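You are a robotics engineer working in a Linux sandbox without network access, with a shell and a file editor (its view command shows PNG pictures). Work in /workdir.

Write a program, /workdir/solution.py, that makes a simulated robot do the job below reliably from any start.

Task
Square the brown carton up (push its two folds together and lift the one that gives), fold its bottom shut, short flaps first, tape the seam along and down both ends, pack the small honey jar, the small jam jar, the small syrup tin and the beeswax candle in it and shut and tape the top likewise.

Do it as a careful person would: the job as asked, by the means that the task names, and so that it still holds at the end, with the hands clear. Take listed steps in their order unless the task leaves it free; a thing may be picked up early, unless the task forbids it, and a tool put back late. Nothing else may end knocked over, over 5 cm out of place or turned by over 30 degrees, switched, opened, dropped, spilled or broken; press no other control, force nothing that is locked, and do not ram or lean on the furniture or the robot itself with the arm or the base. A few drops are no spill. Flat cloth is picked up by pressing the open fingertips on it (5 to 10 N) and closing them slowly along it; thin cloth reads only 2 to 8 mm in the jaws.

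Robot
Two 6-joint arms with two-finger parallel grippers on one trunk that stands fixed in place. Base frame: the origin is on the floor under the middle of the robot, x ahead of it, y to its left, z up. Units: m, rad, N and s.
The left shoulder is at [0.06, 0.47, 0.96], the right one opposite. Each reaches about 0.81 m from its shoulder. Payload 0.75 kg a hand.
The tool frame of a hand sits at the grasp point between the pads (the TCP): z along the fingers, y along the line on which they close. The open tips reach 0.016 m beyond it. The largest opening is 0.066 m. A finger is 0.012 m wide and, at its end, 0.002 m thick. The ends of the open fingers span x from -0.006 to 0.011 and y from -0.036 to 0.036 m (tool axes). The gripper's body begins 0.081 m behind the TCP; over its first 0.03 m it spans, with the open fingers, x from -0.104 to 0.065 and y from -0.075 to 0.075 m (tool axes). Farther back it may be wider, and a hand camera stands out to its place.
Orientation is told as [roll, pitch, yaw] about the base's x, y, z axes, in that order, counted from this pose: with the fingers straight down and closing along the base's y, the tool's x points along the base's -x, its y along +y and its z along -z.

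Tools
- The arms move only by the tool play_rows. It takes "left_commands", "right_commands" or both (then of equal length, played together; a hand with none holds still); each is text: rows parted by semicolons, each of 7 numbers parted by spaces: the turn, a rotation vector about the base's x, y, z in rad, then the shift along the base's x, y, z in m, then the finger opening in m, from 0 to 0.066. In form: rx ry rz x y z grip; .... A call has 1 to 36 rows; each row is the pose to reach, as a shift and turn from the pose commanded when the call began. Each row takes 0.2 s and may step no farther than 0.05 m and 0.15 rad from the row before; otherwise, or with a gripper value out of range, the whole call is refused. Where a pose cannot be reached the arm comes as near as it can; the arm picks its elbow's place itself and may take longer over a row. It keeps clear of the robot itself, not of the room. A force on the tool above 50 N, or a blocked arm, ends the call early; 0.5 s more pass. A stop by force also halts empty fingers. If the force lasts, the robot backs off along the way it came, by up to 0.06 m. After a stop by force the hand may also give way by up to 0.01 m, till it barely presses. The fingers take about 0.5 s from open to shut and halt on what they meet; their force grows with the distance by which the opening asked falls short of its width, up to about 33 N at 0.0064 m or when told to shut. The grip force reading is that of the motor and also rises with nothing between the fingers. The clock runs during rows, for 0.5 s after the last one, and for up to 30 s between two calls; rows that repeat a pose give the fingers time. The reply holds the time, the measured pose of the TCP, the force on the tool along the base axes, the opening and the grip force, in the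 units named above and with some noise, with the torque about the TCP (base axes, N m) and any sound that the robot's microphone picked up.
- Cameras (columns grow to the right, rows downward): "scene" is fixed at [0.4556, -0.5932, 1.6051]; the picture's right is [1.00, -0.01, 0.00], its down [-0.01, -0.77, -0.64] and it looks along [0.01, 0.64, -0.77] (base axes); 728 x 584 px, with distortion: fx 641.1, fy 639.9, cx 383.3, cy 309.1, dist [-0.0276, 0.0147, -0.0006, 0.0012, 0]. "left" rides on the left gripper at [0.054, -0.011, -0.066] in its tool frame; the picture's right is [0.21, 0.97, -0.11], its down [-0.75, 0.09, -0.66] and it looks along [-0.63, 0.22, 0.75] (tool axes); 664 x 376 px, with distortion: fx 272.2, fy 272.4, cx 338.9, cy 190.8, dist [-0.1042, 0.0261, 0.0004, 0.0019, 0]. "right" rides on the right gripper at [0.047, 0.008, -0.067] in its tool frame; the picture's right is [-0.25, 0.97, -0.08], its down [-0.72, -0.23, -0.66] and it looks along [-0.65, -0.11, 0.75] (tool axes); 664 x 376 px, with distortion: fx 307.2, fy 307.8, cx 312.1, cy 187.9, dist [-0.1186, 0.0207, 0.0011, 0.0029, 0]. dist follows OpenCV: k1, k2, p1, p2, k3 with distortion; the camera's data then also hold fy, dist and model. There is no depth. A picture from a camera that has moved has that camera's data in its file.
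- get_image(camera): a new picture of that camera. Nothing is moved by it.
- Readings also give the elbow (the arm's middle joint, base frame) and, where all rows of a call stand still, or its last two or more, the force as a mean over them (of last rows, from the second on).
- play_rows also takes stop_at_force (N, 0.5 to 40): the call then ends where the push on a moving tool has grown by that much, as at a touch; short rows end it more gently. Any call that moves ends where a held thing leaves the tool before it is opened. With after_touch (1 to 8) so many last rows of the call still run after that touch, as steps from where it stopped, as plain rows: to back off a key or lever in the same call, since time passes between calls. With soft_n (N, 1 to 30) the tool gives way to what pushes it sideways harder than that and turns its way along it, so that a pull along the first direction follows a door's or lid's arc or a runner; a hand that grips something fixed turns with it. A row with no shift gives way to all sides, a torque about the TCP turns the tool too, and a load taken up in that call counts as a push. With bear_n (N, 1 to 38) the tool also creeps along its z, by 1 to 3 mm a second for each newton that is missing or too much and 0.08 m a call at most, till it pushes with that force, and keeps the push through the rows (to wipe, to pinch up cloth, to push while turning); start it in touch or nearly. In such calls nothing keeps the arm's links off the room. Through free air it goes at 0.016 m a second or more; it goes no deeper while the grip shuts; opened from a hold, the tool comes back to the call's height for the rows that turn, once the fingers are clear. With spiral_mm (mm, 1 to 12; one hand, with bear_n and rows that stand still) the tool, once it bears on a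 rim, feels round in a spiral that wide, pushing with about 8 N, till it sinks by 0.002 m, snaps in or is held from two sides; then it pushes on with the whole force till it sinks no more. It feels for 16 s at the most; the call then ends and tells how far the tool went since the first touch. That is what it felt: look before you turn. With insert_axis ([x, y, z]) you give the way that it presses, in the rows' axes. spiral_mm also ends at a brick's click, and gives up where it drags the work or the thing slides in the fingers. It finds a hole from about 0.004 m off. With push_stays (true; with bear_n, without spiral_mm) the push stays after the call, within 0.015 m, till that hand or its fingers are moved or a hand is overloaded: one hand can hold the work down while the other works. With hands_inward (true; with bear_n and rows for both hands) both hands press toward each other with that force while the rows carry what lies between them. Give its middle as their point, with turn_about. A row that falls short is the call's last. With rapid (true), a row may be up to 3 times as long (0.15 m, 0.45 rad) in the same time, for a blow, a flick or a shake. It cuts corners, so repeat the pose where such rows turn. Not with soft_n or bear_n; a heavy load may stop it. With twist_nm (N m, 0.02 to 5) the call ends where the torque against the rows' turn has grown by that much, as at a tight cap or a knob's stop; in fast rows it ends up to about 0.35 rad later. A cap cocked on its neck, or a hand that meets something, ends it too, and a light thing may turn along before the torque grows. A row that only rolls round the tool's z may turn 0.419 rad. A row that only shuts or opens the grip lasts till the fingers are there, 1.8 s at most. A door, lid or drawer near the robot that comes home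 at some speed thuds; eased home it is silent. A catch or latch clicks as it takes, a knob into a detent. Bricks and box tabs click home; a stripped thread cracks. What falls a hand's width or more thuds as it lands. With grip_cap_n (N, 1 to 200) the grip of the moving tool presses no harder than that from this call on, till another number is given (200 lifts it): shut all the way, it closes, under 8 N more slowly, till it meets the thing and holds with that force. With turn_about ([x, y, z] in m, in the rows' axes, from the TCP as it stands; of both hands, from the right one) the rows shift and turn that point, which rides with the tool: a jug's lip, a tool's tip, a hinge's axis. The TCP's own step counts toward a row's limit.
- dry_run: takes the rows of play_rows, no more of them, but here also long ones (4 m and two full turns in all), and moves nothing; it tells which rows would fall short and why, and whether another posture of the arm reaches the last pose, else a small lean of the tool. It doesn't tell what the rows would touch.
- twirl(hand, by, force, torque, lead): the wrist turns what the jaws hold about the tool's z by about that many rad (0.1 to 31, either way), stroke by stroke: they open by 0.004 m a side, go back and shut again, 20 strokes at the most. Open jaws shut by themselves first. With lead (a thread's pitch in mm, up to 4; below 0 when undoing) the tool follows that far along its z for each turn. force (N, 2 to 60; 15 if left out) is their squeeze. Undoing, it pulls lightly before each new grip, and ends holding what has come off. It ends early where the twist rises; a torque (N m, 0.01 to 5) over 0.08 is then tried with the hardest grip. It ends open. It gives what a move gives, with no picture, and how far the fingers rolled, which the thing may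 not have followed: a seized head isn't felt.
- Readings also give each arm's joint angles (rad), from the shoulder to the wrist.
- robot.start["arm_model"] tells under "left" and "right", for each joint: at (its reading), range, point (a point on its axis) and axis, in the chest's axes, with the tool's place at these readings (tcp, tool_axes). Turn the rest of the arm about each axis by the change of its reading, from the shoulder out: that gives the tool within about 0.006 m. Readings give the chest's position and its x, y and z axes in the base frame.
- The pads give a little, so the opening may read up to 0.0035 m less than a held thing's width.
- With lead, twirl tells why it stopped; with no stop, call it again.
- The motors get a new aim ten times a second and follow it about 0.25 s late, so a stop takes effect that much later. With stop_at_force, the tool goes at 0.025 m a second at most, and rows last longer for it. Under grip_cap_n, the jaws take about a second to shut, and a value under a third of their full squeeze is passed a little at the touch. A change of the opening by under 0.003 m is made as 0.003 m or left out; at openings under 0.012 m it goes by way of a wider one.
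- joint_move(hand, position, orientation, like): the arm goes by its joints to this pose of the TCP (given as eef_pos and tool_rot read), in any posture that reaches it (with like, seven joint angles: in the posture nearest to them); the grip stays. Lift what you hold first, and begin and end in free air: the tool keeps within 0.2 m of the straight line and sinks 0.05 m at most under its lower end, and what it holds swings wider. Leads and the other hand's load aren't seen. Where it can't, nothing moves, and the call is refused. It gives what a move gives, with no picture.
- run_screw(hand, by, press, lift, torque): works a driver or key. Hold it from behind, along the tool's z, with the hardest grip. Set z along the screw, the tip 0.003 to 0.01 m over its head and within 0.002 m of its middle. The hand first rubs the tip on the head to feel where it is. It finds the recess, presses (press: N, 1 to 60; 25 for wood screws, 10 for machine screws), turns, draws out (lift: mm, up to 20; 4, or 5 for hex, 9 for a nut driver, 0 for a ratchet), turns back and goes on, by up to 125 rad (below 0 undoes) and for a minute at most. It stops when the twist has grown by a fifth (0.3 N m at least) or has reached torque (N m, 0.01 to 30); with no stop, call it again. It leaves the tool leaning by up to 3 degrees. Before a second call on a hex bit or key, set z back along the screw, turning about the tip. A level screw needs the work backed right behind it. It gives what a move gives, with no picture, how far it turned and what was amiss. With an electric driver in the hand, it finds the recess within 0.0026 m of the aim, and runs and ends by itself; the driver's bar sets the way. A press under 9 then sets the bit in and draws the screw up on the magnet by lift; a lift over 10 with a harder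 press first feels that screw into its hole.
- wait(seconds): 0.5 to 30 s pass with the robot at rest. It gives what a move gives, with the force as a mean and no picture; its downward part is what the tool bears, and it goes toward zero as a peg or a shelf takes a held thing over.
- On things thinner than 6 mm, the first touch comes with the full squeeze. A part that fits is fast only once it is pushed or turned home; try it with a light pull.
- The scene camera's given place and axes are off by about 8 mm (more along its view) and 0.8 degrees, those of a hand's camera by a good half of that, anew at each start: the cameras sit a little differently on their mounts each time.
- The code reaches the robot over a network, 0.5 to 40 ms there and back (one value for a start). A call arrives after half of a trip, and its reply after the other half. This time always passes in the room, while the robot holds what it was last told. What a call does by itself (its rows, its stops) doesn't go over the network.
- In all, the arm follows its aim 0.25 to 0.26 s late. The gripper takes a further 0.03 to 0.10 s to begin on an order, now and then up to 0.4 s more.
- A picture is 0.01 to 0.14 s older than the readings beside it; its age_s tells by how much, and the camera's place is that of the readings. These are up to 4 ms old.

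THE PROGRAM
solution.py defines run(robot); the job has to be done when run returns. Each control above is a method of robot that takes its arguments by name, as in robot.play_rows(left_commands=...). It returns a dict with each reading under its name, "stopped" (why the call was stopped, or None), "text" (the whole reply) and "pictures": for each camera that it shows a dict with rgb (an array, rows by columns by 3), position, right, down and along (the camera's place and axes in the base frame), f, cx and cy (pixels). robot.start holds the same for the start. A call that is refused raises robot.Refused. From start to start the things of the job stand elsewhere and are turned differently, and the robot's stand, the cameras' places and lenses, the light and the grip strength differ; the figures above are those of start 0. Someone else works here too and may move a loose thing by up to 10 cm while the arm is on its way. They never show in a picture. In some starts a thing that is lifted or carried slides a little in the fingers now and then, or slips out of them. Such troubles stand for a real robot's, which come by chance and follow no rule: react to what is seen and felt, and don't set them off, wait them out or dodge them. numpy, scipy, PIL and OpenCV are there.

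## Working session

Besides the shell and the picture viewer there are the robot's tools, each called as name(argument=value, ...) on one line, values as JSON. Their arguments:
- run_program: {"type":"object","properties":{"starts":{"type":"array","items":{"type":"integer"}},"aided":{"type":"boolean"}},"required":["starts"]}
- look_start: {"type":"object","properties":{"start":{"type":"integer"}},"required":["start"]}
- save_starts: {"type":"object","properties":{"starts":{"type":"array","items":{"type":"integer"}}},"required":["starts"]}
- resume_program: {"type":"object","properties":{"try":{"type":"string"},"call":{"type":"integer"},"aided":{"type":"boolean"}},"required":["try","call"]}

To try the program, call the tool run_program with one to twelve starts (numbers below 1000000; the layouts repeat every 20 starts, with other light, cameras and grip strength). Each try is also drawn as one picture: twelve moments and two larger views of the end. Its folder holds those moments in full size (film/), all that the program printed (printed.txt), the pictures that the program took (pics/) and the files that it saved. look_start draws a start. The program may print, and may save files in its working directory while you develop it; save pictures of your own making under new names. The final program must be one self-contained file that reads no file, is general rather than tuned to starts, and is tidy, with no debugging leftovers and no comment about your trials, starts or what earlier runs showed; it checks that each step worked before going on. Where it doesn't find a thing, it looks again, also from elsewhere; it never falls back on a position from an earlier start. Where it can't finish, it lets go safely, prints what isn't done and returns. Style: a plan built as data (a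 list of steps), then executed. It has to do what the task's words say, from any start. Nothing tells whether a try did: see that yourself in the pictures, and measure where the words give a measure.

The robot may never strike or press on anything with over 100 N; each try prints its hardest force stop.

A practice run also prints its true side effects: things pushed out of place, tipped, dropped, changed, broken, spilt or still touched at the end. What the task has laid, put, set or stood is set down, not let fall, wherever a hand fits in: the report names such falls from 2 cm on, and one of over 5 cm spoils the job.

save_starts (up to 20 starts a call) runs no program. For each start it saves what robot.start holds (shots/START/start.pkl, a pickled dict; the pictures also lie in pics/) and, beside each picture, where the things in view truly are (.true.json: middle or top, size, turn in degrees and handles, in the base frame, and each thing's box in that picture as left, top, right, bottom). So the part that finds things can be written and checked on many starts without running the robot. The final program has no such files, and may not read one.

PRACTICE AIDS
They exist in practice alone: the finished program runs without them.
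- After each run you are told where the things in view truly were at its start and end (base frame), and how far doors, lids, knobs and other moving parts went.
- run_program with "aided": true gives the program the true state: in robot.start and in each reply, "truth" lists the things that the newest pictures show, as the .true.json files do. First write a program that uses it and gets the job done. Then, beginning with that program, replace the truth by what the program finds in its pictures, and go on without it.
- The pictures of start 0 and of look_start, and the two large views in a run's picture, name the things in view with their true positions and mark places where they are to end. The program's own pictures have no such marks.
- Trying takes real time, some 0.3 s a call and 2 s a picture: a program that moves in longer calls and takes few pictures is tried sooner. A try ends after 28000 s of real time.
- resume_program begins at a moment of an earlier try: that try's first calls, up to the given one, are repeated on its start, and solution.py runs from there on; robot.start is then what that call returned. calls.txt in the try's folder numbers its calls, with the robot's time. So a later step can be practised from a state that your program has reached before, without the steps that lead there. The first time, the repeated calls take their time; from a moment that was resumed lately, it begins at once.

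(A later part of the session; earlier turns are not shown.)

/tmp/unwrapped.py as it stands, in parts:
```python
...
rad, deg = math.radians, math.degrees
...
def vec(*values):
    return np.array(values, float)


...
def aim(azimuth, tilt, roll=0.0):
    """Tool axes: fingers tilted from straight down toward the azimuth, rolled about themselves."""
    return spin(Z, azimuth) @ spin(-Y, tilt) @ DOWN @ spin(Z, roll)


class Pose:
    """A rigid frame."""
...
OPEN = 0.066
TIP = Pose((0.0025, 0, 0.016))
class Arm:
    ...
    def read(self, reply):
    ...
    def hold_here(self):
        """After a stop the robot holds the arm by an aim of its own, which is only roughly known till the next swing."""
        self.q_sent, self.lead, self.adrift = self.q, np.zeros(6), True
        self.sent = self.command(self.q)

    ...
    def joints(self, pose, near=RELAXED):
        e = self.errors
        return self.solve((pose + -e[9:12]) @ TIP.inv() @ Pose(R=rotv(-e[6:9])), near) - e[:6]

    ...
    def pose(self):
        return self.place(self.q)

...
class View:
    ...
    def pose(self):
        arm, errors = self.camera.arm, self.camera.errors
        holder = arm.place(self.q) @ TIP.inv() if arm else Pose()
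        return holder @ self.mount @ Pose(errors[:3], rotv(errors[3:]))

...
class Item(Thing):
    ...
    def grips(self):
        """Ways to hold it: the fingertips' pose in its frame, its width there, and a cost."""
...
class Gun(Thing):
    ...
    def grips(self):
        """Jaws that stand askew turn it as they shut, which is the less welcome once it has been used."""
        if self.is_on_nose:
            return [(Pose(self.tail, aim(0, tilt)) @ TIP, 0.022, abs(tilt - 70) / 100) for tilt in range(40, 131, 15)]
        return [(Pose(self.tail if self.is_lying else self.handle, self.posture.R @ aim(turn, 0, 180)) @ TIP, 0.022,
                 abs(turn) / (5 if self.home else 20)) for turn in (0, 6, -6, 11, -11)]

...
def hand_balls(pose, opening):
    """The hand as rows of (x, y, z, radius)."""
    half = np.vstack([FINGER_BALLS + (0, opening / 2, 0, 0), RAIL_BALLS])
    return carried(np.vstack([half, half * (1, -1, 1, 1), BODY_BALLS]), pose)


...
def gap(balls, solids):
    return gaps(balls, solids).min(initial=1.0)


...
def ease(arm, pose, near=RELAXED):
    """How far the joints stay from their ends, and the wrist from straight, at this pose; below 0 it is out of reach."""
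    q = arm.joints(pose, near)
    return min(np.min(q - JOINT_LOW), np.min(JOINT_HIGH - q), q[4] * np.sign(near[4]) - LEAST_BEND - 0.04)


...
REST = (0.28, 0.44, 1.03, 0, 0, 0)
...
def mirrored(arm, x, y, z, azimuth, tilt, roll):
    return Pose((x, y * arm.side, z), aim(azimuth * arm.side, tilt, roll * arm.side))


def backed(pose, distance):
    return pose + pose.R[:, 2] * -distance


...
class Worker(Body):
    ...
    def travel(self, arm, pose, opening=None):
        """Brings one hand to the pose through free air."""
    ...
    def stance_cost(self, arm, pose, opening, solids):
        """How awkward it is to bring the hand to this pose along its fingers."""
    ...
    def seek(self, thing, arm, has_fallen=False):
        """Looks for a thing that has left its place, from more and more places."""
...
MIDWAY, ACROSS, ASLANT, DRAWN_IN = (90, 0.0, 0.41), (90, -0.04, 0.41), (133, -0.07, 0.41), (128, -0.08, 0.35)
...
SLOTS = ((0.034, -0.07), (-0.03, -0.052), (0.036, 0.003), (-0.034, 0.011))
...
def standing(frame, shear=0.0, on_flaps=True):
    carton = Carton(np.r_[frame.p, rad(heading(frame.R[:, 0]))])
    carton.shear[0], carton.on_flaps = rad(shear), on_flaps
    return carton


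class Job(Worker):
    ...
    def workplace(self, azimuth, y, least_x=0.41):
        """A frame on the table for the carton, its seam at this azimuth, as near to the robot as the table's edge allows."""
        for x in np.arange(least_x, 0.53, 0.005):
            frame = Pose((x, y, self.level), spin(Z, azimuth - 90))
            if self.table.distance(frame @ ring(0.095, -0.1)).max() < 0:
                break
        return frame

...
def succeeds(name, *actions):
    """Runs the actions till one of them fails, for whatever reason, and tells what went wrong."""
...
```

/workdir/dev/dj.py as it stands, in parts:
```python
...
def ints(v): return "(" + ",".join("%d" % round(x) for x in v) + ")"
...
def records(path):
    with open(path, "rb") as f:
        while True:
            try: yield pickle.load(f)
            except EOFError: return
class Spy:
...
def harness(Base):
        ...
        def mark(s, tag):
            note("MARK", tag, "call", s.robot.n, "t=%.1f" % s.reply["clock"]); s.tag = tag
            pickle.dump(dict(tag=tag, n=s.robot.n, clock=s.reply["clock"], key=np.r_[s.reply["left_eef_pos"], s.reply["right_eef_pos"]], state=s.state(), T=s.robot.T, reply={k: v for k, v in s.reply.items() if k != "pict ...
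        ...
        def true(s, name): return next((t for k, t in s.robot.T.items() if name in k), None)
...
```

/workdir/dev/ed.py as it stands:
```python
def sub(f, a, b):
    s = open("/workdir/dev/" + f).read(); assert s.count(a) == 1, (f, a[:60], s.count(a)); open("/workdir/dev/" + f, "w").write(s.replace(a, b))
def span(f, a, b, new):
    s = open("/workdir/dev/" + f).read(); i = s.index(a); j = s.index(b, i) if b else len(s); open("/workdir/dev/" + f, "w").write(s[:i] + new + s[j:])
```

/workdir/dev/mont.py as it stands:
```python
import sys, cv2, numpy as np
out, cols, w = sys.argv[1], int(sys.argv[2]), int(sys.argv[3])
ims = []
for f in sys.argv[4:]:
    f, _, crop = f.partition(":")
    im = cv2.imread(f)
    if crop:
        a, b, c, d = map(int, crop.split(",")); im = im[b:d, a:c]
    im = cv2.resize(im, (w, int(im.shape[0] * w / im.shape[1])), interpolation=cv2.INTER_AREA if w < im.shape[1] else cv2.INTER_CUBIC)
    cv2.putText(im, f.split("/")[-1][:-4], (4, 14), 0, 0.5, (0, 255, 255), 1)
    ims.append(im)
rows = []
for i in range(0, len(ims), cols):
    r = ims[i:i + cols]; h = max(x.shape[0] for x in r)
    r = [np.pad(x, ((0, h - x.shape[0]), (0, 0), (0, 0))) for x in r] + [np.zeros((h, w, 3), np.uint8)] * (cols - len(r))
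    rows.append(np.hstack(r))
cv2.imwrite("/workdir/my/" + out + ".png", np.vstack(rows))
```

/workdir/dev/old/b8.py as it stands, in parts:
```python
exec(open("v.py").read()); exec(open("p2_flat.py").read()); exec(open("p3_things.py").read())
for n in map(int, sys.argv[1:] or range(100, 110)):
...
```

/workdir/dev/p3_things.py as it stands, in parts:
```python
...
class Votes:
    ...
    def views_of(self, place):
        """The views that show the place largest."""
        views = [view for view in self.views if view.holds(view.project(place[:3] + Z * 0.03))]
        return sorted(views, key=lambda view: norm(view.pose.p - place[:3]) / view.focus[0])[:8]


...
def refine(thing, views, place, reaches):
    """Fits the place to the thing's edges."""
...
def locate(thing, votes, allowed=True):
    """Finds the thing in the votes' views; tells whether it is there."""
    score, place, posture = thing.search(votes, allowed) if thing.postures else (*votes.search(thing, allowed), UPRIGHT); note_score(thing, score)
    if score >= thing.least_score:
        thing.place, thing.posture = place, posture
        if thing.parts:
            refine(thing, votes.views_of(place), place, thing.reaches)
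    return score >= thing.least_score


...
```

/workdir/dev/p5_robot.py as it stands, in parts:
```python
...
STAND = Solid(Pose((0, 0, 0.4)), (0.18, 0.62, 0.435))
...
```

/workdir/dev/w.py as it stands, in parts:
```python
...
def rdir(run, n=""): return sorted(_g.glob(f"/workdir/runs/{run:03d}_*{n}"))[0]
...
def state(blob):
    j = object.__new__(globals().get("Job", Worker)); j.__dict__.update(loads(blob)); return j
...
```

View /workdir/my/a.png

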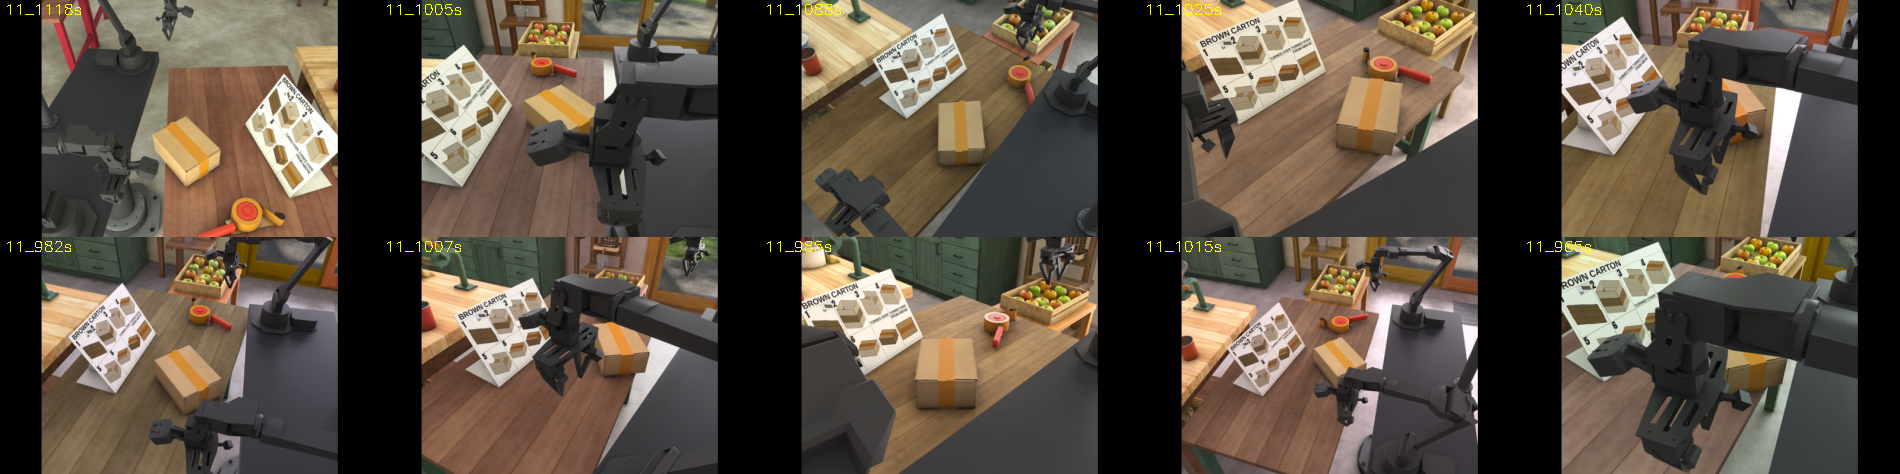

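```bash
cd /workdir/dev; sed -n 100,196p p4_carton.py; sed -n '/def track/,/def work(/p' p7_job.py; cat p1_sight.py | sed -n 20,73p
```

```text
            up = Z * (middle[2] + depth - 0.004 * (self.on_flaps and side in SHORT_FLAPS)) / 2
            out = (math.cos(angle) * Z + math.sin(angle) * inward) * FLAP / 2
            walls.append((middle - up, half, up))
            flaps.append((middle + out, half - unit(half) * 0.0038, out))
        frame = self.frame
        return np.array(walls + flaps) @ frame.R.T + np.outer((1, 0, 0), frame.p)

    def solids(self):
        return [Solid(Pose(middle, np.column_stack([unit(a), unit(b), unit(np.cross(a, b))])), (norm(a), norm(b), CARD / 2))
                for middle, a, b in self.panels()]

    def edges(self):
        """Points on the edges of all panels, the ways along the edges and the ways out from them."""
        return (PANEL_EDGES[:, None] @ self.panels()).reshape(3, -1, 3)


def edge_field(view, blur):
    """The way that edges run round each pixel, as a complex number of twice their angle; about 1 long on a clear edge."""
    colours = contrasts(view.smooth)
    slope = np.gradient(colours, axis=0) - 1j * np.gradient(colours, axis=1)
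    field = np.sum(slope ** 2, axis=2) / (np.sum(np.abs(slope) ** 2, axis=2) + 0.01)
    return cv2.GaussianBlur(np.dstack([field.real, field.imag]), (0, 0), blur) @ (1, 1j) * math.hypot(1, blur * 0.7)


def edge_fit(carton, fields, shifts=np.zeros((1, 3)), chosen=True):
    """For each shift of the carton and each point on its edges: how clearly a view shows it, or nan where none could."""
    (points, along, _), solids, fits = carton.edges(), carton.solids(), []
    for view, field in fields.items():
        pose = view.pose
        seen = chosen & in_sight(points, pose.p, solids)
        run = (view.project(points[seen] + along[seen] * 0.01, pose) - view.project(points[seen], pose)) @ (1, 1j)
        pixels = view.project(points[seen] + shifts[:, None], pose)
        columns, rows = np.moveaxis(np.clip(pixels + 0.5, 0, view.size - 1).astype(int), -1, 0)
        fit = (field[rows, columns] * np.exp(-2j * np.angle(run))).real
        fits.append(np.where(view.holds(pixels) & view.shows(pixels), fit.clip(0, 1), np.nan))
    return np.hstack(fits)


def search_place(carton, views, count):
    """Tries places, turns and shears so many steps round those that the carton is thought to have, and keeps the best."""
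    fields, steps = {view: edge_field(view, 4) for view in views}, np.arange(-count, count + 1)
    shifts = lattice(steps * 0.01, steps * 0.01, [0]).reshape(-1, 3)
    trials = itertools.product(carton.place + np.outer(steps, (0, 0, 0, rad(4))), carton.shear + np.unique(steps // 2)[:, None] * rad(6))
    results = []
    for carton.place, carton.shear in trials:
        gains = np.nansum(edge_fit(carton, fields, shifts) - 0.2, axis=1)
        results.append((gains.max(), carton.place + np.r_[shifts[gains.argmax()], 0], carton.shear))
    _, carton.place, carton.shear = max(results, key=lambda result: result[0])


def search_flaps(carton, fields):
    """Tries each flap at all angles at which it can rest and keeps the best; in doubt, the one that it is thought to have.

    While only the bottom's first flap keeps the walls square, they may catch it deep inside; the second one frees it.
    """
    may_catch = carton.on_flaps and carton.flaps[1] > rad(45) > carton.flaps[3]
    for side in LONG_FLAPS + SHORT_FLAPS + LONG_FLAPS:
        expected, results = carton.flaps[side], []
        deepest = 150 if side == 1 and may_catch else 93
        for carton.flaps[side] in np.radians(range(-40 if side in LONG_FLAPS else -4, deepest, 4)):
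            surprise = min(abs(carton.flaps[side] - expected), 1.0)
            results.append((np.nansum(edge_fit(carton, fields, chosen=FREE_EDGES) - 0.3) - 5 * surprise, carton.flaps[side]))
        carton.flaps[side] = max(results)[1]


def refine_carton(carton, views):
    """Fits place, shear and flap angles to the edges that lie near to where they are thought to be."""
    def misses():
        points = carton.edges()[0]
        return np.concatenate([np.sum((view.project(points[good], pose) - found) * weights, axis=1)
                               for view, pose, (good, found, weights) in zip(views, poses, matches)])

    poses = [view.pose for view in views]
    unknowns = [(values, values.copy(), spreads) for values, spreads in
                ((carton.place, vec(0.02, 0.02, 1e-5, 0.1)), (carton.shear, vec(0.1)), (carton.flaps, np.full(4, 1e-4 if carton.taped else 0.05)))]
    for reach in (0.008, 0.005, 0.003):
        points, along, out = carton.edges()
        matches = []
        for view, pose in zip(views, poses):
            found, normals, span, change = strongest_edges(view, points, along, out, reach)
            good = (change > 0.25) & view.holds(found) & in_sight(points, pose.p, carton.solids())
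            matches.append((good, found[good], (normals / (1 + span / 2)[:, None])[good]))
        adjust(unknowns, misses)


def fit_carton(carton, views, count):
    """How well the views show the edges of a copy of the carton that is fitted to them, from 0 to 1, and that copy."""
    carton, fields = copy.deepcopy(carton), {view: edge_field(view, 2) for view in views}
    search_place(carton, views, count)
    refine_carton(carton, views)
    if not carton.taped:
        search_flaps(carton, fields)
    refine_carton(carton, views)
    fit = edge_fit(carton, fields)
    return np.nansum(fit) / max(np.isfinite(fit).sum(), 150), carton


    def track(self, views):
        """Fits the model of the carton to the views; tells whether they show it."""
        fit, carton = fit_carton(self.carton, views, 4)
        if fit < 0.6 or apart(carton.frame, self.carton.frame) > 0.035:
            fit, carton = max((fit, carton), fit_carton(self.carton, views, 11), key=lambda result: result[0])
        if fit > 0.48:
            self.carton = carton
        note("fit %.2f" % fit)
        return fit > 0.48

    def inspect(self, *arms):
        """Looks at the carton, each hand toward its own end wall, and brings the model of it up to date."""
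        if self.inspected == self.reply["clock"]:
            return
        target, self.views = self.carton.frame @ (Z * 0.015), []
        for distance, spread, pitch in ((0.38, 38, 45), (0.43, 55, 60)):
            for arm in arms or self.arms:
                inward = heading(self.carton.frame.R[:, 1] * -arm.side)
                azimuth = np.clip(heading(target - arm.shoulder), inward - spread, inward + spread)
                self.views += self.look_at(arm, target, distance, azimuth, pitch)
            self.views += self.look("scene")
            if self.track(self.views):
                self.inspected = self.reply["clock"]
                return
        raise Trouble("the carton is not to be seen as it should be")

    def expect(self, shear, *flaps):
        """Checks that the carton is no more out of square than that, and that each flap's angle is within its range."""
        self.inspect(*(arm for arm in self.arms if not arm.has_card))
        if abs(deg(self.carton.shear[0])) > shear:
            raise Trouble("the carton is not square")
        for name, angle, (low, high) in zip(("far", "left", "near", "right"), np.degrees(self.carton.flaps), flaps):
            if not low <= angle <= high:
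                raise Trouble(f"the {name} flap stands at {angle:.0f} degrees")

    def work(self, paths, step=0.012):
    def __init__(self, camera, picture):
        self.camera = camera
        u, _, v = np.linalg.svd(np.column_stack([picture["right"], picture["down"], picture["along"]]))
        self.mount = Pose(picture["position"], u @ v)
        if camera.arm:
            self.mount, self.q = camera.arm.reading.inv() @ self.mount, camera.arm.q
        self.focus = vec(picture["f"], picture.get("fy", picture["f"]))
        self.centre = vec(picture["cx"], picture["cy"])
        self.lens = np.array(picture.get("dist", np.zeros(5)), float)
        self.rgb = np.asarray(picture["rgb"])
        self.smooth = cv2.GaussianBlur(self.rgb.astype(np.float32), (0, 0), 0.8)
        self.size = vec(*self.rgb.shape[1::-1])
        self.free = None

    @property
    def pose(self):
        arm, errors = self.camera.arm, self.camera.errors
        holder = arm.place(self.q) @ TIP.inv() if arm else Pose()
        return holder @ self.mount @ Pose(errors[:3], rotv(errors[3:]))

    def project(self, points, pose=None):
        """Pixels of the points; far outside the picture for those beside or behind the camera."""
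        local = (pose or self.pose).inv() @ points
        ahead = local[..., 2] > 0.4 * np.linalg.norm(local, axis=-1)
        x, y = np.moveaxis(local[..., :2] / np.where(ahead, local[..., 2], 1.0)[..., None], -1, 0)
        k1, k2, p1, p2, k3 = self.lens
        r = x * x + y * y
        swell = 1 + r * (k1 + r * (k2 + r * k3))
        bent = np.stack([x * swell + 2 * p1 * x * y + p2 * (r + 2 * x * x),
                         y * swell + 2 * p2 * x * y + p1 * (r + 2 * y * y)], -1)
        return np.where(ahead[..., None], bent * self.focus + self.centre, -1e4)

    def holds(self, pixels):
        return np.all((pixels > 2) & (pixels < self.size - 3), axis=-1)

    def shows(self, pixels):
        """Whether the pixels lie in the picture and off the robot, which is the grey that reaches in from its border."""
        if self.free is None:
            tones = self.tones(lattice(*map(np.arange, self.size)))
            grey = (greyness(tones) & (tones[..., 2] < 0.15)).astype(np.uint8)
            _, patches = cv2.connectedComponents(np.pad(cv2.morphologyEx(grey, cv2.MORPH_OPEN, np.ones((5, 5))), 1, constant_values=1))
            self.free = cv2.dilate((patches == patches[0, 0]).astype(np.uint8), np.ones((7, 7)))[1:-1, 1:-1] == 0
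        return self.free[tuple(np.moveaxis(np.clip(pixels + 0.5, 0, self.size - 1).astype(int), -1, 0))]

    def colours(self, pixels):
        flat = pixels.reshape(-1, 2).astype(np.float32)
        rows = np.resize(flat, (len(flat) // 256 + 1, 256, 2))
        colours = cv2.remap(self.smooth, rows, None, cv2.INTER_LINEAR, borderMode=cv2.BORDER_REPLICATE)
        return colours.reshape(-1, 3)[:len(flat)].reshape(*pixels.shape[:-1], 3)

    def tones(self, pixels):
        """Logs of red over green, of green over blue and of the brightness, without the camera's cast."""
        red, green, blue = np.moveaxis(np.log(self.colours(pixels) + 4), -1, 0)
        return np.stack([red - green, green - blue, green - math.log(128)], -1) - self.camera.cast
```

```bash
cd /workdir/runs; awk '{printf "%s ", ($4=="get_image"? $1"i":"")}' 166_start1007/calls.txt | tr -s ' '; echo; ls 166_start1007/pics | grep png | tr '\n' ' ' | sed 's/.png//g; s/_scene/s/g; s/_left/l/g; s/_right/r/g'; echo; ls 166_start1007/film;  tail -75 166_start1002/calls.txt | awk '{printf "%s:%s%s ", $1, $2, substr($4,1,1)}'
```

```text
 4i 5i 6i 8i 9i 11i 12i 14i 15i 16i 18i 19i 21i 22i 24i 25i 26i 28i 30i 32i 34i 36i 38i 40i 42i 44i 46i 48i 50i 52i 54i 56i 58i 60i 61i 72i 73i 99i 101i 102i 107i 108i 118i 120i 121i 142i 144i 145i 151i 153i 154i 157i 158i 166i 167i 214i 216i 217i 225i 227i 228i 237i 239i 240i 245i 247i 248i 250i 251i 257i 259i 260i 262i 263i 280i 282i 283i 290i 292i 293i 295i 296i 312i 314i 315i 322i 324i 325i 327i 328i 345i 347i 348i 350i 351i 368i 370i 371i 375i 376i 386i 388i 389i 410i 412i 413i 419i 421i 422i 425i 426i 434i 435i 475i 477i 478i 
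000l 000r 000s 004l 005r 006s 008l 009r 011l 012r 015l 016r 017s 019l 020r 022l 023r 026l 027r 028s 031l 033l 035l 038l 040l 042l 045l 047l 050r 052r 054r 057r 059r 061r 064r 066r 069l 070s 083l 084s 115l 118r 119s 125l 126s 138l 140r 141s 166l 168r 169s 176l 178r 179s 182r 183s 192l 193s 245l 247r 248s 256l 258r 259s 269l 271r 272s 277l 279r 280s 282l 283s 289l 291r 292s 294l 295s 313l 315r 316s 323l 325r 326s 328l 329s 346l 348r 349s 356l 358r 359s 361r 362s 379l 381r 382s 384r 385s 402l 404r 405s 409l 410s 420l 422r 423s 445l 447r 448s 454l 456r 457s 460r 461s 469l 470s 512l 514r 515s 
00_0s.png
01_38s.png
02_141s.png
03_200s.png
04_291s.png
05_430s.png
06_560s.png
07_619s.png
08_685s.png
09_753s.png
10_911s.png
11_985s.png
461:948.2p 462:949.1p 463:950.5p 464:951.4p 465:952.3p 466:953.3p 467:954.2p 468:955.1p 469:956.3p 470:958.2p 471:960.6p 472:964.1p 473:967.5p 474:974.2p 475:975.6j 476:981.4p 477:983.7p 478:984.5p 479:988.6p 480:989.4j 481:990.1p 482:990.1g 483:994.1p 484:994.9j 485:994.9g 486:996.7p 487:996.7g 488:999.6p 489:999.6g 490:1001.8p 491:1001.8g 492:1003.8p 493:1003.8g 494:1005.7p 495:1005.8g 496:1008.8p 497:1011.7p 498:1011.7g 499:1014.9p 500:1014.9g 501:1014.9g 502:1018.5p 503:1018.6g 504:1018.6g 505:1019.5p 506:1022.5p 507:1023.2p 508:1027.8p 509:1030.5p 510:1030.6g 511:1033.9p 512:1034.0g 513:1034.0g 514:1035.5p 515:1038.4p 516:1039.2p 517:1042.3p 518:1045.1p 519:1045.1g 520:1048.5p 521:1048.5g 522:1048.6g 523:1058.6p 524:1061.3p 525:1062.2p 526:1065.3p 527:1068.1p 528:1068.1g 529:1071.5p 530:1071.5g 531:1071.5g 532:1081.6p 533:1084.3p 534:1085.1p 535:1088.2p 
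```

```bash
cd /workdir/dev; python3 mont.py a 4 420 ../runs/166_start1007/pics/{282_left,283_scene,294_left,295_scene}.png ../runs/166_start1002/film/{09,10,11}_*.png
```

```text
(no output)
```

View /workdir/my/a.png

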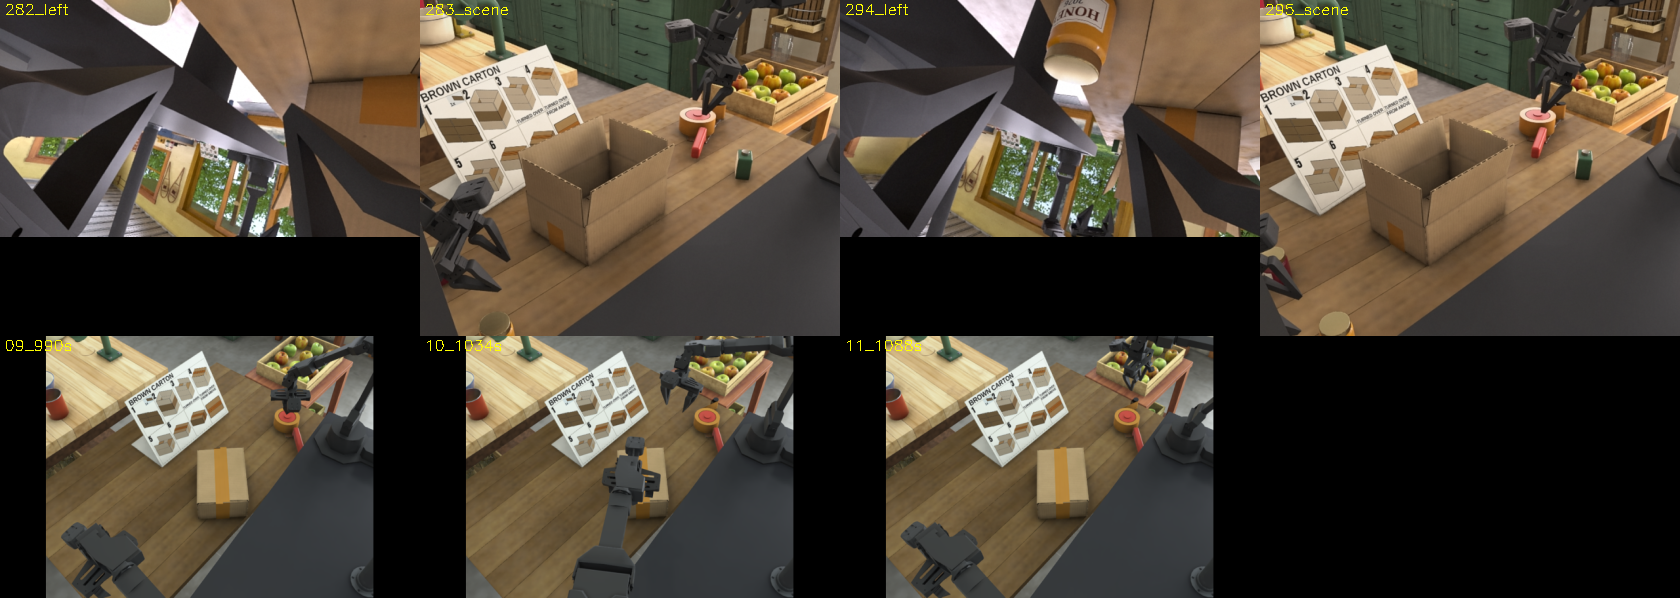

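```bash
cd /workdir/dev; cat p5_robot.py | sed -n 1,62p; cat > t.py <<'E'
exec(open("/workdir/dev/w.py").read())
note = lambda *a: None
j = state(list(records(rdir(164) + "/marks.pkl"))[-1]["state"]); G = j.gun; R = j.right; j.carton = None; j.leaflet.place = None
def ok(arm, tilts, rolls=(180,)):
    return any(j.stance_cost(arm, G.frame @ Pose(G.handle, aim(turn, tilt, roll)) @ TIP, 0.044, [STAND]) < math.inf for turn in (0, 11, -11) for tilt in tilts for roll in rolls)
for x in (0.24, 0.27, 0.30, 0.35, 0.45, 0.55, 0.62, 0.68):
    row = []
    for y in (-0.55, -0.45, -0.35, -0.2, -0.05, 0.1):
        n = np.zeros(3, int)
        for yaw in range(0, 360, 30):
            G.place = vec(x, y, j.level, rad(yaw)); a = ok(R, (0,)); b = a or ok(R, (25, -25)); n += [a, b, b or ok(j.left, (0, 25, -25))]
        row.append("%2d/%2d/%2d" % tuple(n))
    print(x, *row, sep="   ")
E
python3 t.py
```

```text
# ---------------------------------------------------------------- keeping clear

FINGER_BALLS = vec((0, 0, -0.005, 0.005), (0, 0.003, -0.025, 0.011), (0, 0.006, -0.05, 0.016), (0, 0.008, -0.075, 0.022))
RAIL_BALLS = vec((0.016, 0.062, -0.11, 0.016), (-0.016, 0.062, -0.11, 0.016), (0, 0.03, -0.115, 0.03))
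BODY_BALLS = vec((-0.088, 0, -0.131, 0.03), (-0.05, 0, -0.145, 0.022), (0.05, 0, -0.093, 0.021),
                 (0, 0, -0.135, 0.036), (0, 0, -0.18, 0.036), (0, 0, -0.216, 0.036))
STAND = Solid(Pose((0, 0, 0.4)), (0.18, 0.62, 0.435))


def carried(balls, pose):
    return np.column_stack([pose @ balls[:, :3], balls[:, 3]])


def hand_balls(pose, opening):
    """The hand as rows of (x, y, z, radius)."""
    half = np.vstack([FINGER_BALLS + (0, opening / 2, 0, 0), RAIL_BALLS])
    return carried(np.vstack([half, half * (1, -1, 1, 1), BODY_BALLS]), pose)


def suits_table(pose):
    """Whether a hand at this pose over the table closes level and keeps off it."""
    return abs(pose.R[2, 1]) < 0.1 and np.all(hand_balls(pose, OPEN) @ (0, 0, 1, -1) > 0.003)


def arm_balls(arm, q, opening):
    """The hand, what it holds, and the links."""
    pose = arm.place(q)
    wrist = pose @ vec(0, 0, -0.216)
    elbow = arm.shoulder + rotv(Z * q[0]) @ vec(math.sin(q[1] + CRANK), 0, math.cos(q[1] + CRANK)) * UPPER_ARM
    links = np.column_stack([stroke(wrist, elbow, 7)[1:], np.full(6, 0.034)])
    return np.vstack([hand_balls(pose, opening), carried(arm.bulk, pose), links])


def gaps(balls, solids):
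    """How near the balls come to each solid."""
    return np.array([np.min(solid.distance(balls[:, :3]) - balls[:, 3]) for solid in solids])


def gap(balls, solids):
    return gaps(balls, solids).min(initial=1.0)


class Balls:
    """Balls as an obstacle."""

    def __init__(self, balls):
        self.balls = balls

    def distance(self, points):
        return np.min(np.linalg.norm(points[:, None] - self.balls[:, :3], axis=-1) - self.balls[:, 3], axis=1)


def ease(arm, pose, near=RELAXED):
    """How far the joints stay from their ends, and the wrist from straight, at this pose; below 0 it is out of reach."""
    q = arm.joints(pose, near)
    return min(np.min(q - JOINT_LOW), np.min(JOINT_HIGH - q), q[4] * np.sign(near[4]) - LEAST_BEND - 0.04)


def route(arm, end, opening, solids, margin=0.02, dodges=()):
    """Postures that lead the arm from its aim to the end posture by straight ways of the joints, clear of the solids."""
0.24    7/ 9/ 9    6/ 7/ 7    7/ 8/ 8    7/ 9/ 9    7/ 9/ 9    3/ 5/ 9
0.27   10/11/11    8/11/11   12/12/12   12/12/12   12/12/12    5/10/12
0.3   12/12/12   12/12/12   12/12/12   12/12/12   12/12/12    4/ 9/12
0.35   12/12/12   12/12/12   12/12/12   12/12/12   12/12/12    2/ 4/12
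0.45   12/12/12   12/12/12   12/12/12   12/12/12    7/12/12    0/ 3/12
0.55   12/12/12   12/12/12   12/12/12    8/12/12    0/ 5/ 6    0/ 0/10
0.62    7/12/12    8/12/12    7/12/12    3/ 7/ 7    0/ 3/ 3    0/ 0/ 4
0.68    3/ 6/ 6    4/ 7/ 7    3/ 6/ 6    0/ 4/ 4    0/ 0/ 0    0/ 0/ 0
```

```bash
cd /workdir/dev; cat > e.py <<'E'
from ed import *
sub("p3_things.py", """    if score >= thing.least_score:
        thing.place, thing.posture = place, posture
        if thing.parts:
            refine(thing, votes.views_of(place), place, thing.reaches)
    return score >= thing.least_score
""", """    views = votes.views_of(place)
    if score < thing.least_score or not views:
        return False
    thing.place, thing.posture = place, posture
    if thing.parts:
        refine(thing, views, place, thing.reaches)
    return True
""")
E
PYTHONPATH=. python3 e.py; ./mkd survey
```

```text
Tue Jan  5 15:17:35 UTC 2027
```

run_program(starts=[1002], aided=true)

```text
start 1002: the program ran to its end; ended at 67 s after 58 calls; force stops 0; side effects: none; picture: runs/167_start1002/film.png
truly, at the start (base frame, m): small honey jar middle [0.534, 0.169, 0.765], turned -66.0 degrees; brown carton inside top [0.365, 0.038, 0.819], turned -103.0 degrees; small jam jar middle [0.449, -0.395, 0.762], turned 15.0 degrees; small syrup tin middle [0.36, 0.229, 0.766], turned 24.0 degrees; beeswax candle middle [0.287, -0.338, 0.759], turned -17.0 degrees; brown carton left bottom flap middle [0.329, 0.083, 0.739], turned to 0.0 degrees (shut 90.0, open 0.0); brown carton left wall middle [0.417, 0.062, 0.739], turned to 2.0 degrees (shut 90.0, open 0.0); brown carton front bottom flap middle [0.317, 0.05, 0.732], turned to 0.0 degrees (shut 90.0, open 0.0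); brown carton left top flap middle [0.504, 0.042, 0.739], turned to 0.0 degrees (shut 90.0, open 0.0); brown carton back bottom flap middle [0.279, -0.116, 0.742], turned to 0.0 degrees (shut 90.0, open 0.0); brown carton front top flap middle [0.5, 0.007, 0.732], turned to 0.0 degrees (shut 90.0, open 0.0); brown carton back wall middle [0.37, -0.137, 0.742], turned to 178.0 degrees (shut 90.0, open 0.0); brown carton back top flap middle [0.461, -0.159, 0.742], turned to 0.0 degrees (shut 90.0, open 0.0)
truly, at the end (base frame, m): brown carton middle [0.409, 0.028, 0.732], turned -103.0 degrees; small honey jar middle [0.534, 0.169, 0.765], turned -66.0 degrees; brown carton inside top [0.365, 0.038, 0.819], turned -103.0 degrees; small jam jar middle [0.449, -0.395, 0.762], turned 15.0 degrees; small syrup tin middle [0.36, 0.229, 0.766], turned 24.0 degrees; beeswax candle middle [0.287, -0.338, 0.759], turned -17.0 degrees; red tape gun middle [0.369, -0.524, 0.76], turned -56.0 degrees; brown carton right wall middle [0.362, -0.172, 0.735], turned to 2.0 degrees (shut 90.0, open 0.0); brown carton right bottom flap middle [0.274, -0.151, 0.735], turned to -0.0 degrees (shut 90.0, open 0.0); brown carton right top flap middle [0.449, -0.192, 0.735], turned to -0.0 degrees (shut 90.0, open 0.0); brown carton back wall middle [0.37, -0.137, 0.742], turned to 178.0 degrees (shut 90.0, open 0.0); brown carton back bottom flap middle [0.279, -0.116, 0.742], turned to 0.0 degrees (shut 90.0, open 0.0)
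truly, parts that move: brown carton left bottom flap turns from 90 (shut) to 0 (open) degrees: 0 at the start, 0 to 0 on the way, 0 at the end; brown carton left wall turns from 90 (shut) to 0 (open) degrees: 2 at the start, 2 to 2 on the way, 2 at the end; brown carton front bottom flap turns from 90 (shut) to 0 (open) degrees: 0 at the start, 0 to 0 on the way, 0 at the end; brown carton left top flap turns from 90 (shut) to 0 (open) degrees: 0 at the start, 0 to 0 on the way, 0 at the end; brown carton back bottom flap turns from 90 (shut) to 0 (open) degrees: 0 at the start, 0 to 0 on the way, 0 at the end; brown carton front top flap turns from 90 (shut) to 0 (open) degrees: 0 at the start, 0 to 0 on the way, 0 at the end; brown carton back wall turns from 90 (shut) to 0 (open) degrees: 178 at the start, 178 to 178 on the way, 178 at the end; brown carton back top flap turns from 90 (shut) to 0 (open) degrees: 0 at the start, 0 to 0 on the way, 0 at the end
reached survey
```

```bash
cd /workdir/dev; cat > x.py <<'E'
LOOSE, FROM = 9, "167_start1002"
def run(robot):
    j = harness(Job)(robot); j.attempt = 0; j.firmness = 1.0
    for a in j.arms: a.hold_here()
    j.right.grip = 0.0
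    G = j.gun; G.home = G.frame; print("home", G.place); G.place = np.r_[j.right.pose.p[:2], j.level, 0]; print(j.right.pose.p, j.right.q)
    j.flat.place = None; j.carton = standing(j.workplace(*DRAWN_IN), 0, False); j.carton.flaps[:] = rad(90); j.carton.taped = True
    for it in j.items: it.place = None
    j.packed = {it: Pose((*s, 0)) for it, s in zip(j.items, SLOTS)}; j.done = TAGS[:-2]; j.mark("lost")
    print(succeeds("seek", lambda: j.seek(G, j.right, has_fallen=True)), G.place, G.posture.R[2], j.true("tape gun"))
    G.is_astray = True; j.travel(j.right, mirrored(j.right, *REST), OPEN); j.mark("found")
    for g, w, c in G.grips():
        p = G.frame @ g; R = j.right; print(ints(p.p * 1000), R.joints(p), "%.2f %.2f %.3f" % (ease(R, p), ease(R, backed(p, 0.08)), gap(hand_balls(p, 0.044), [STAND])))
E
./mkx x.py
```

```text
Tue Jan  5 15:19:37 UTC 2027
```

resume_program(try="166_start1002", call=481, aided=true)

```text
start 1002: the program ran to its end; ended at 1009 s after 15 calls; force stops 0; side effects: none; picture: runs/168_start1002/film.png
truly, at the start (base frame, m): small honey jar middle [0.534, 0.169, 0.765], turned -66.0 degrees; brown carton inside top [0.365, 0.038, 0.819], turned -103.0 degrees; small jam jar middle [0.449, -0.395, 0.762], turned 15.0 degrees; small syrup tin middle [0.36, 0.229, 0.766], turned 24.0 degrees; beeswax candle middle [0.287, -0.338, 0.759], turned -17.0 degrees; brown carton left bottom flap middle [0.329, 0.083, 0.739], turned to 0.0 degrees (shut 90.0, open 0.0); brown carton left wall middle [0.417, 0.062, 0.739], turned to 2.0 degrees (shut 90.0, open 0.0); brown carton front bottom flap middle [0.317, 0.05, 0.732], turned to 0.0 degrees (shut 90.0, open 0.0); brown carton left top flap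 middle [0.504, 0.042, 0.739], turned to 0.0 degrees (shut 90.0, open 0.0); brown carton back bottom flap middle [0.279, -0.116, 0.742], turned to 0.0 degrees (shut 90.0, open 0.0); brown carton front top flap middle [0.5, 0.007, 0.732], turned to 0.0 degrees (shut 90.0, open 0.0); brown carton back wall middle [0.37, -0.137, 0.742], turned to 178.0 degrees (shut 90.0, open 0.0); brown carton back top flap middle [0.461, -0.159, 0.742], turned to 0.0 degrees (shut 90.0, open 0.0)
truly, at the end (base frame, m): brown carton middle [0.423, -0.025, 0.783], turned -53.0 degrees; small honey jar middle [0.434, -0.111, 0.772], turned -21.0 degrees; brown carton inside top [0.354, -0.077, 0.738], turned -53.0 degrees; small syrup tin middle [0.382, -0.049, 0.77], turned 31.0 degrees; red tape gun middle [0.293, -0.506, 0.76], turned -51.0 degrees; brown carton right top flap middle [0.402, -0.143, 0.83], turned to 90.0 degrees (shut 90.0, open 0.0); brown carton back top flap middle [0.323, -0.109, 0.834], turned to 90.2 degrees (shut 90.0, open 0.0); brown carton right wall middle [0.43, -0.177, 0.783], turned to 87.7 degrees (shut 90.0, open 0.0); brown carton back wall middle [0.289, -0.135, 0.783], turned to 92.3 degrees (shut 90.0, open 0.0)
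truly, parts that move: brown carton left bottom flap turns from 90 (shut) to 0 (open) degrees: 0 at the start, 0 to 146.9 on the way, 89.7 at the end; brown carton left wall turns from 90 (shut) to 0 (open) degrees: 2 at the start, 2 to 96.2 on the way, 87.7 at the end; brown carton front bottom flap turns from 90 (shut) to 0 (open) degrees: 0 at the start, -1 to 90.3 on the way, 90 at the end; brown carton left top flap turns from 90 (shut) to 0 (open) degrees: 0 at the start, 0 to 149.3 on the way, 90 at the end; brown carton back bottom flap turns from 90 (shut) to 0 (open) degrees: 0 at the start, -3.2 to 90.3 on the way, 90 at the end; brown carton front top flap turns from 90 (shut) to 0 (open) degrees: 0 at the start, -13.9 to 90.3 on the way, 90.3 at the end; brown carton back wall turns from 90 (shut) to 0 (open) degrees: 178 at the start, 83.8 to 178 on the way, 92.3 at the end; brown carton back top flap turns from 90 (shut) to 0 (open) degrees: 0 at the start, -11.3 to 90.3 on the way, 90.2 at the end
resumed 167_start1002 survey 0.2132
home [ 0.365 -0.523  0.733  5.321]
[ 0.308 -0.48   0.843] [-0.018 -0.106  2.444 -0.039  0.772 -2.112]
True [ 0.289 -0.504  0.732  5.398] [0. 0. 1.] {'name': 'red tape gun', 'centre': [0.293, -0.506, 0.76], 'size': [0.307, 0.125, 0.058], 'yaw': -51.0, 'tilt': 0, 'foot_top_z': [0.731, 0.789], 'handles': [[0.221, -0.445, 0.76]]}
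(246,-478,745) [-0.03   0.137  2.73  -0.029  0.248 -2.206] 0.05 0.38 0.006
(246,-478,745) [-0.03   0.137  2.731 -0.028  0.248 -2.311] 0.05 0.38 0.007
(245,-478,745) [-0.03   0.137  2.73  -0.029  0.249 -2.101] 0.05 0.38 0.005
(246,-478,745) [-0.03   0.137  2.731 -0.028  0.247 -2.399] 0.05 0.38 0.009
(245,-479,745) [-0.03   0.138  2.73  -0.029  0.25  -2.013] 0.05 0.38 0.005
```

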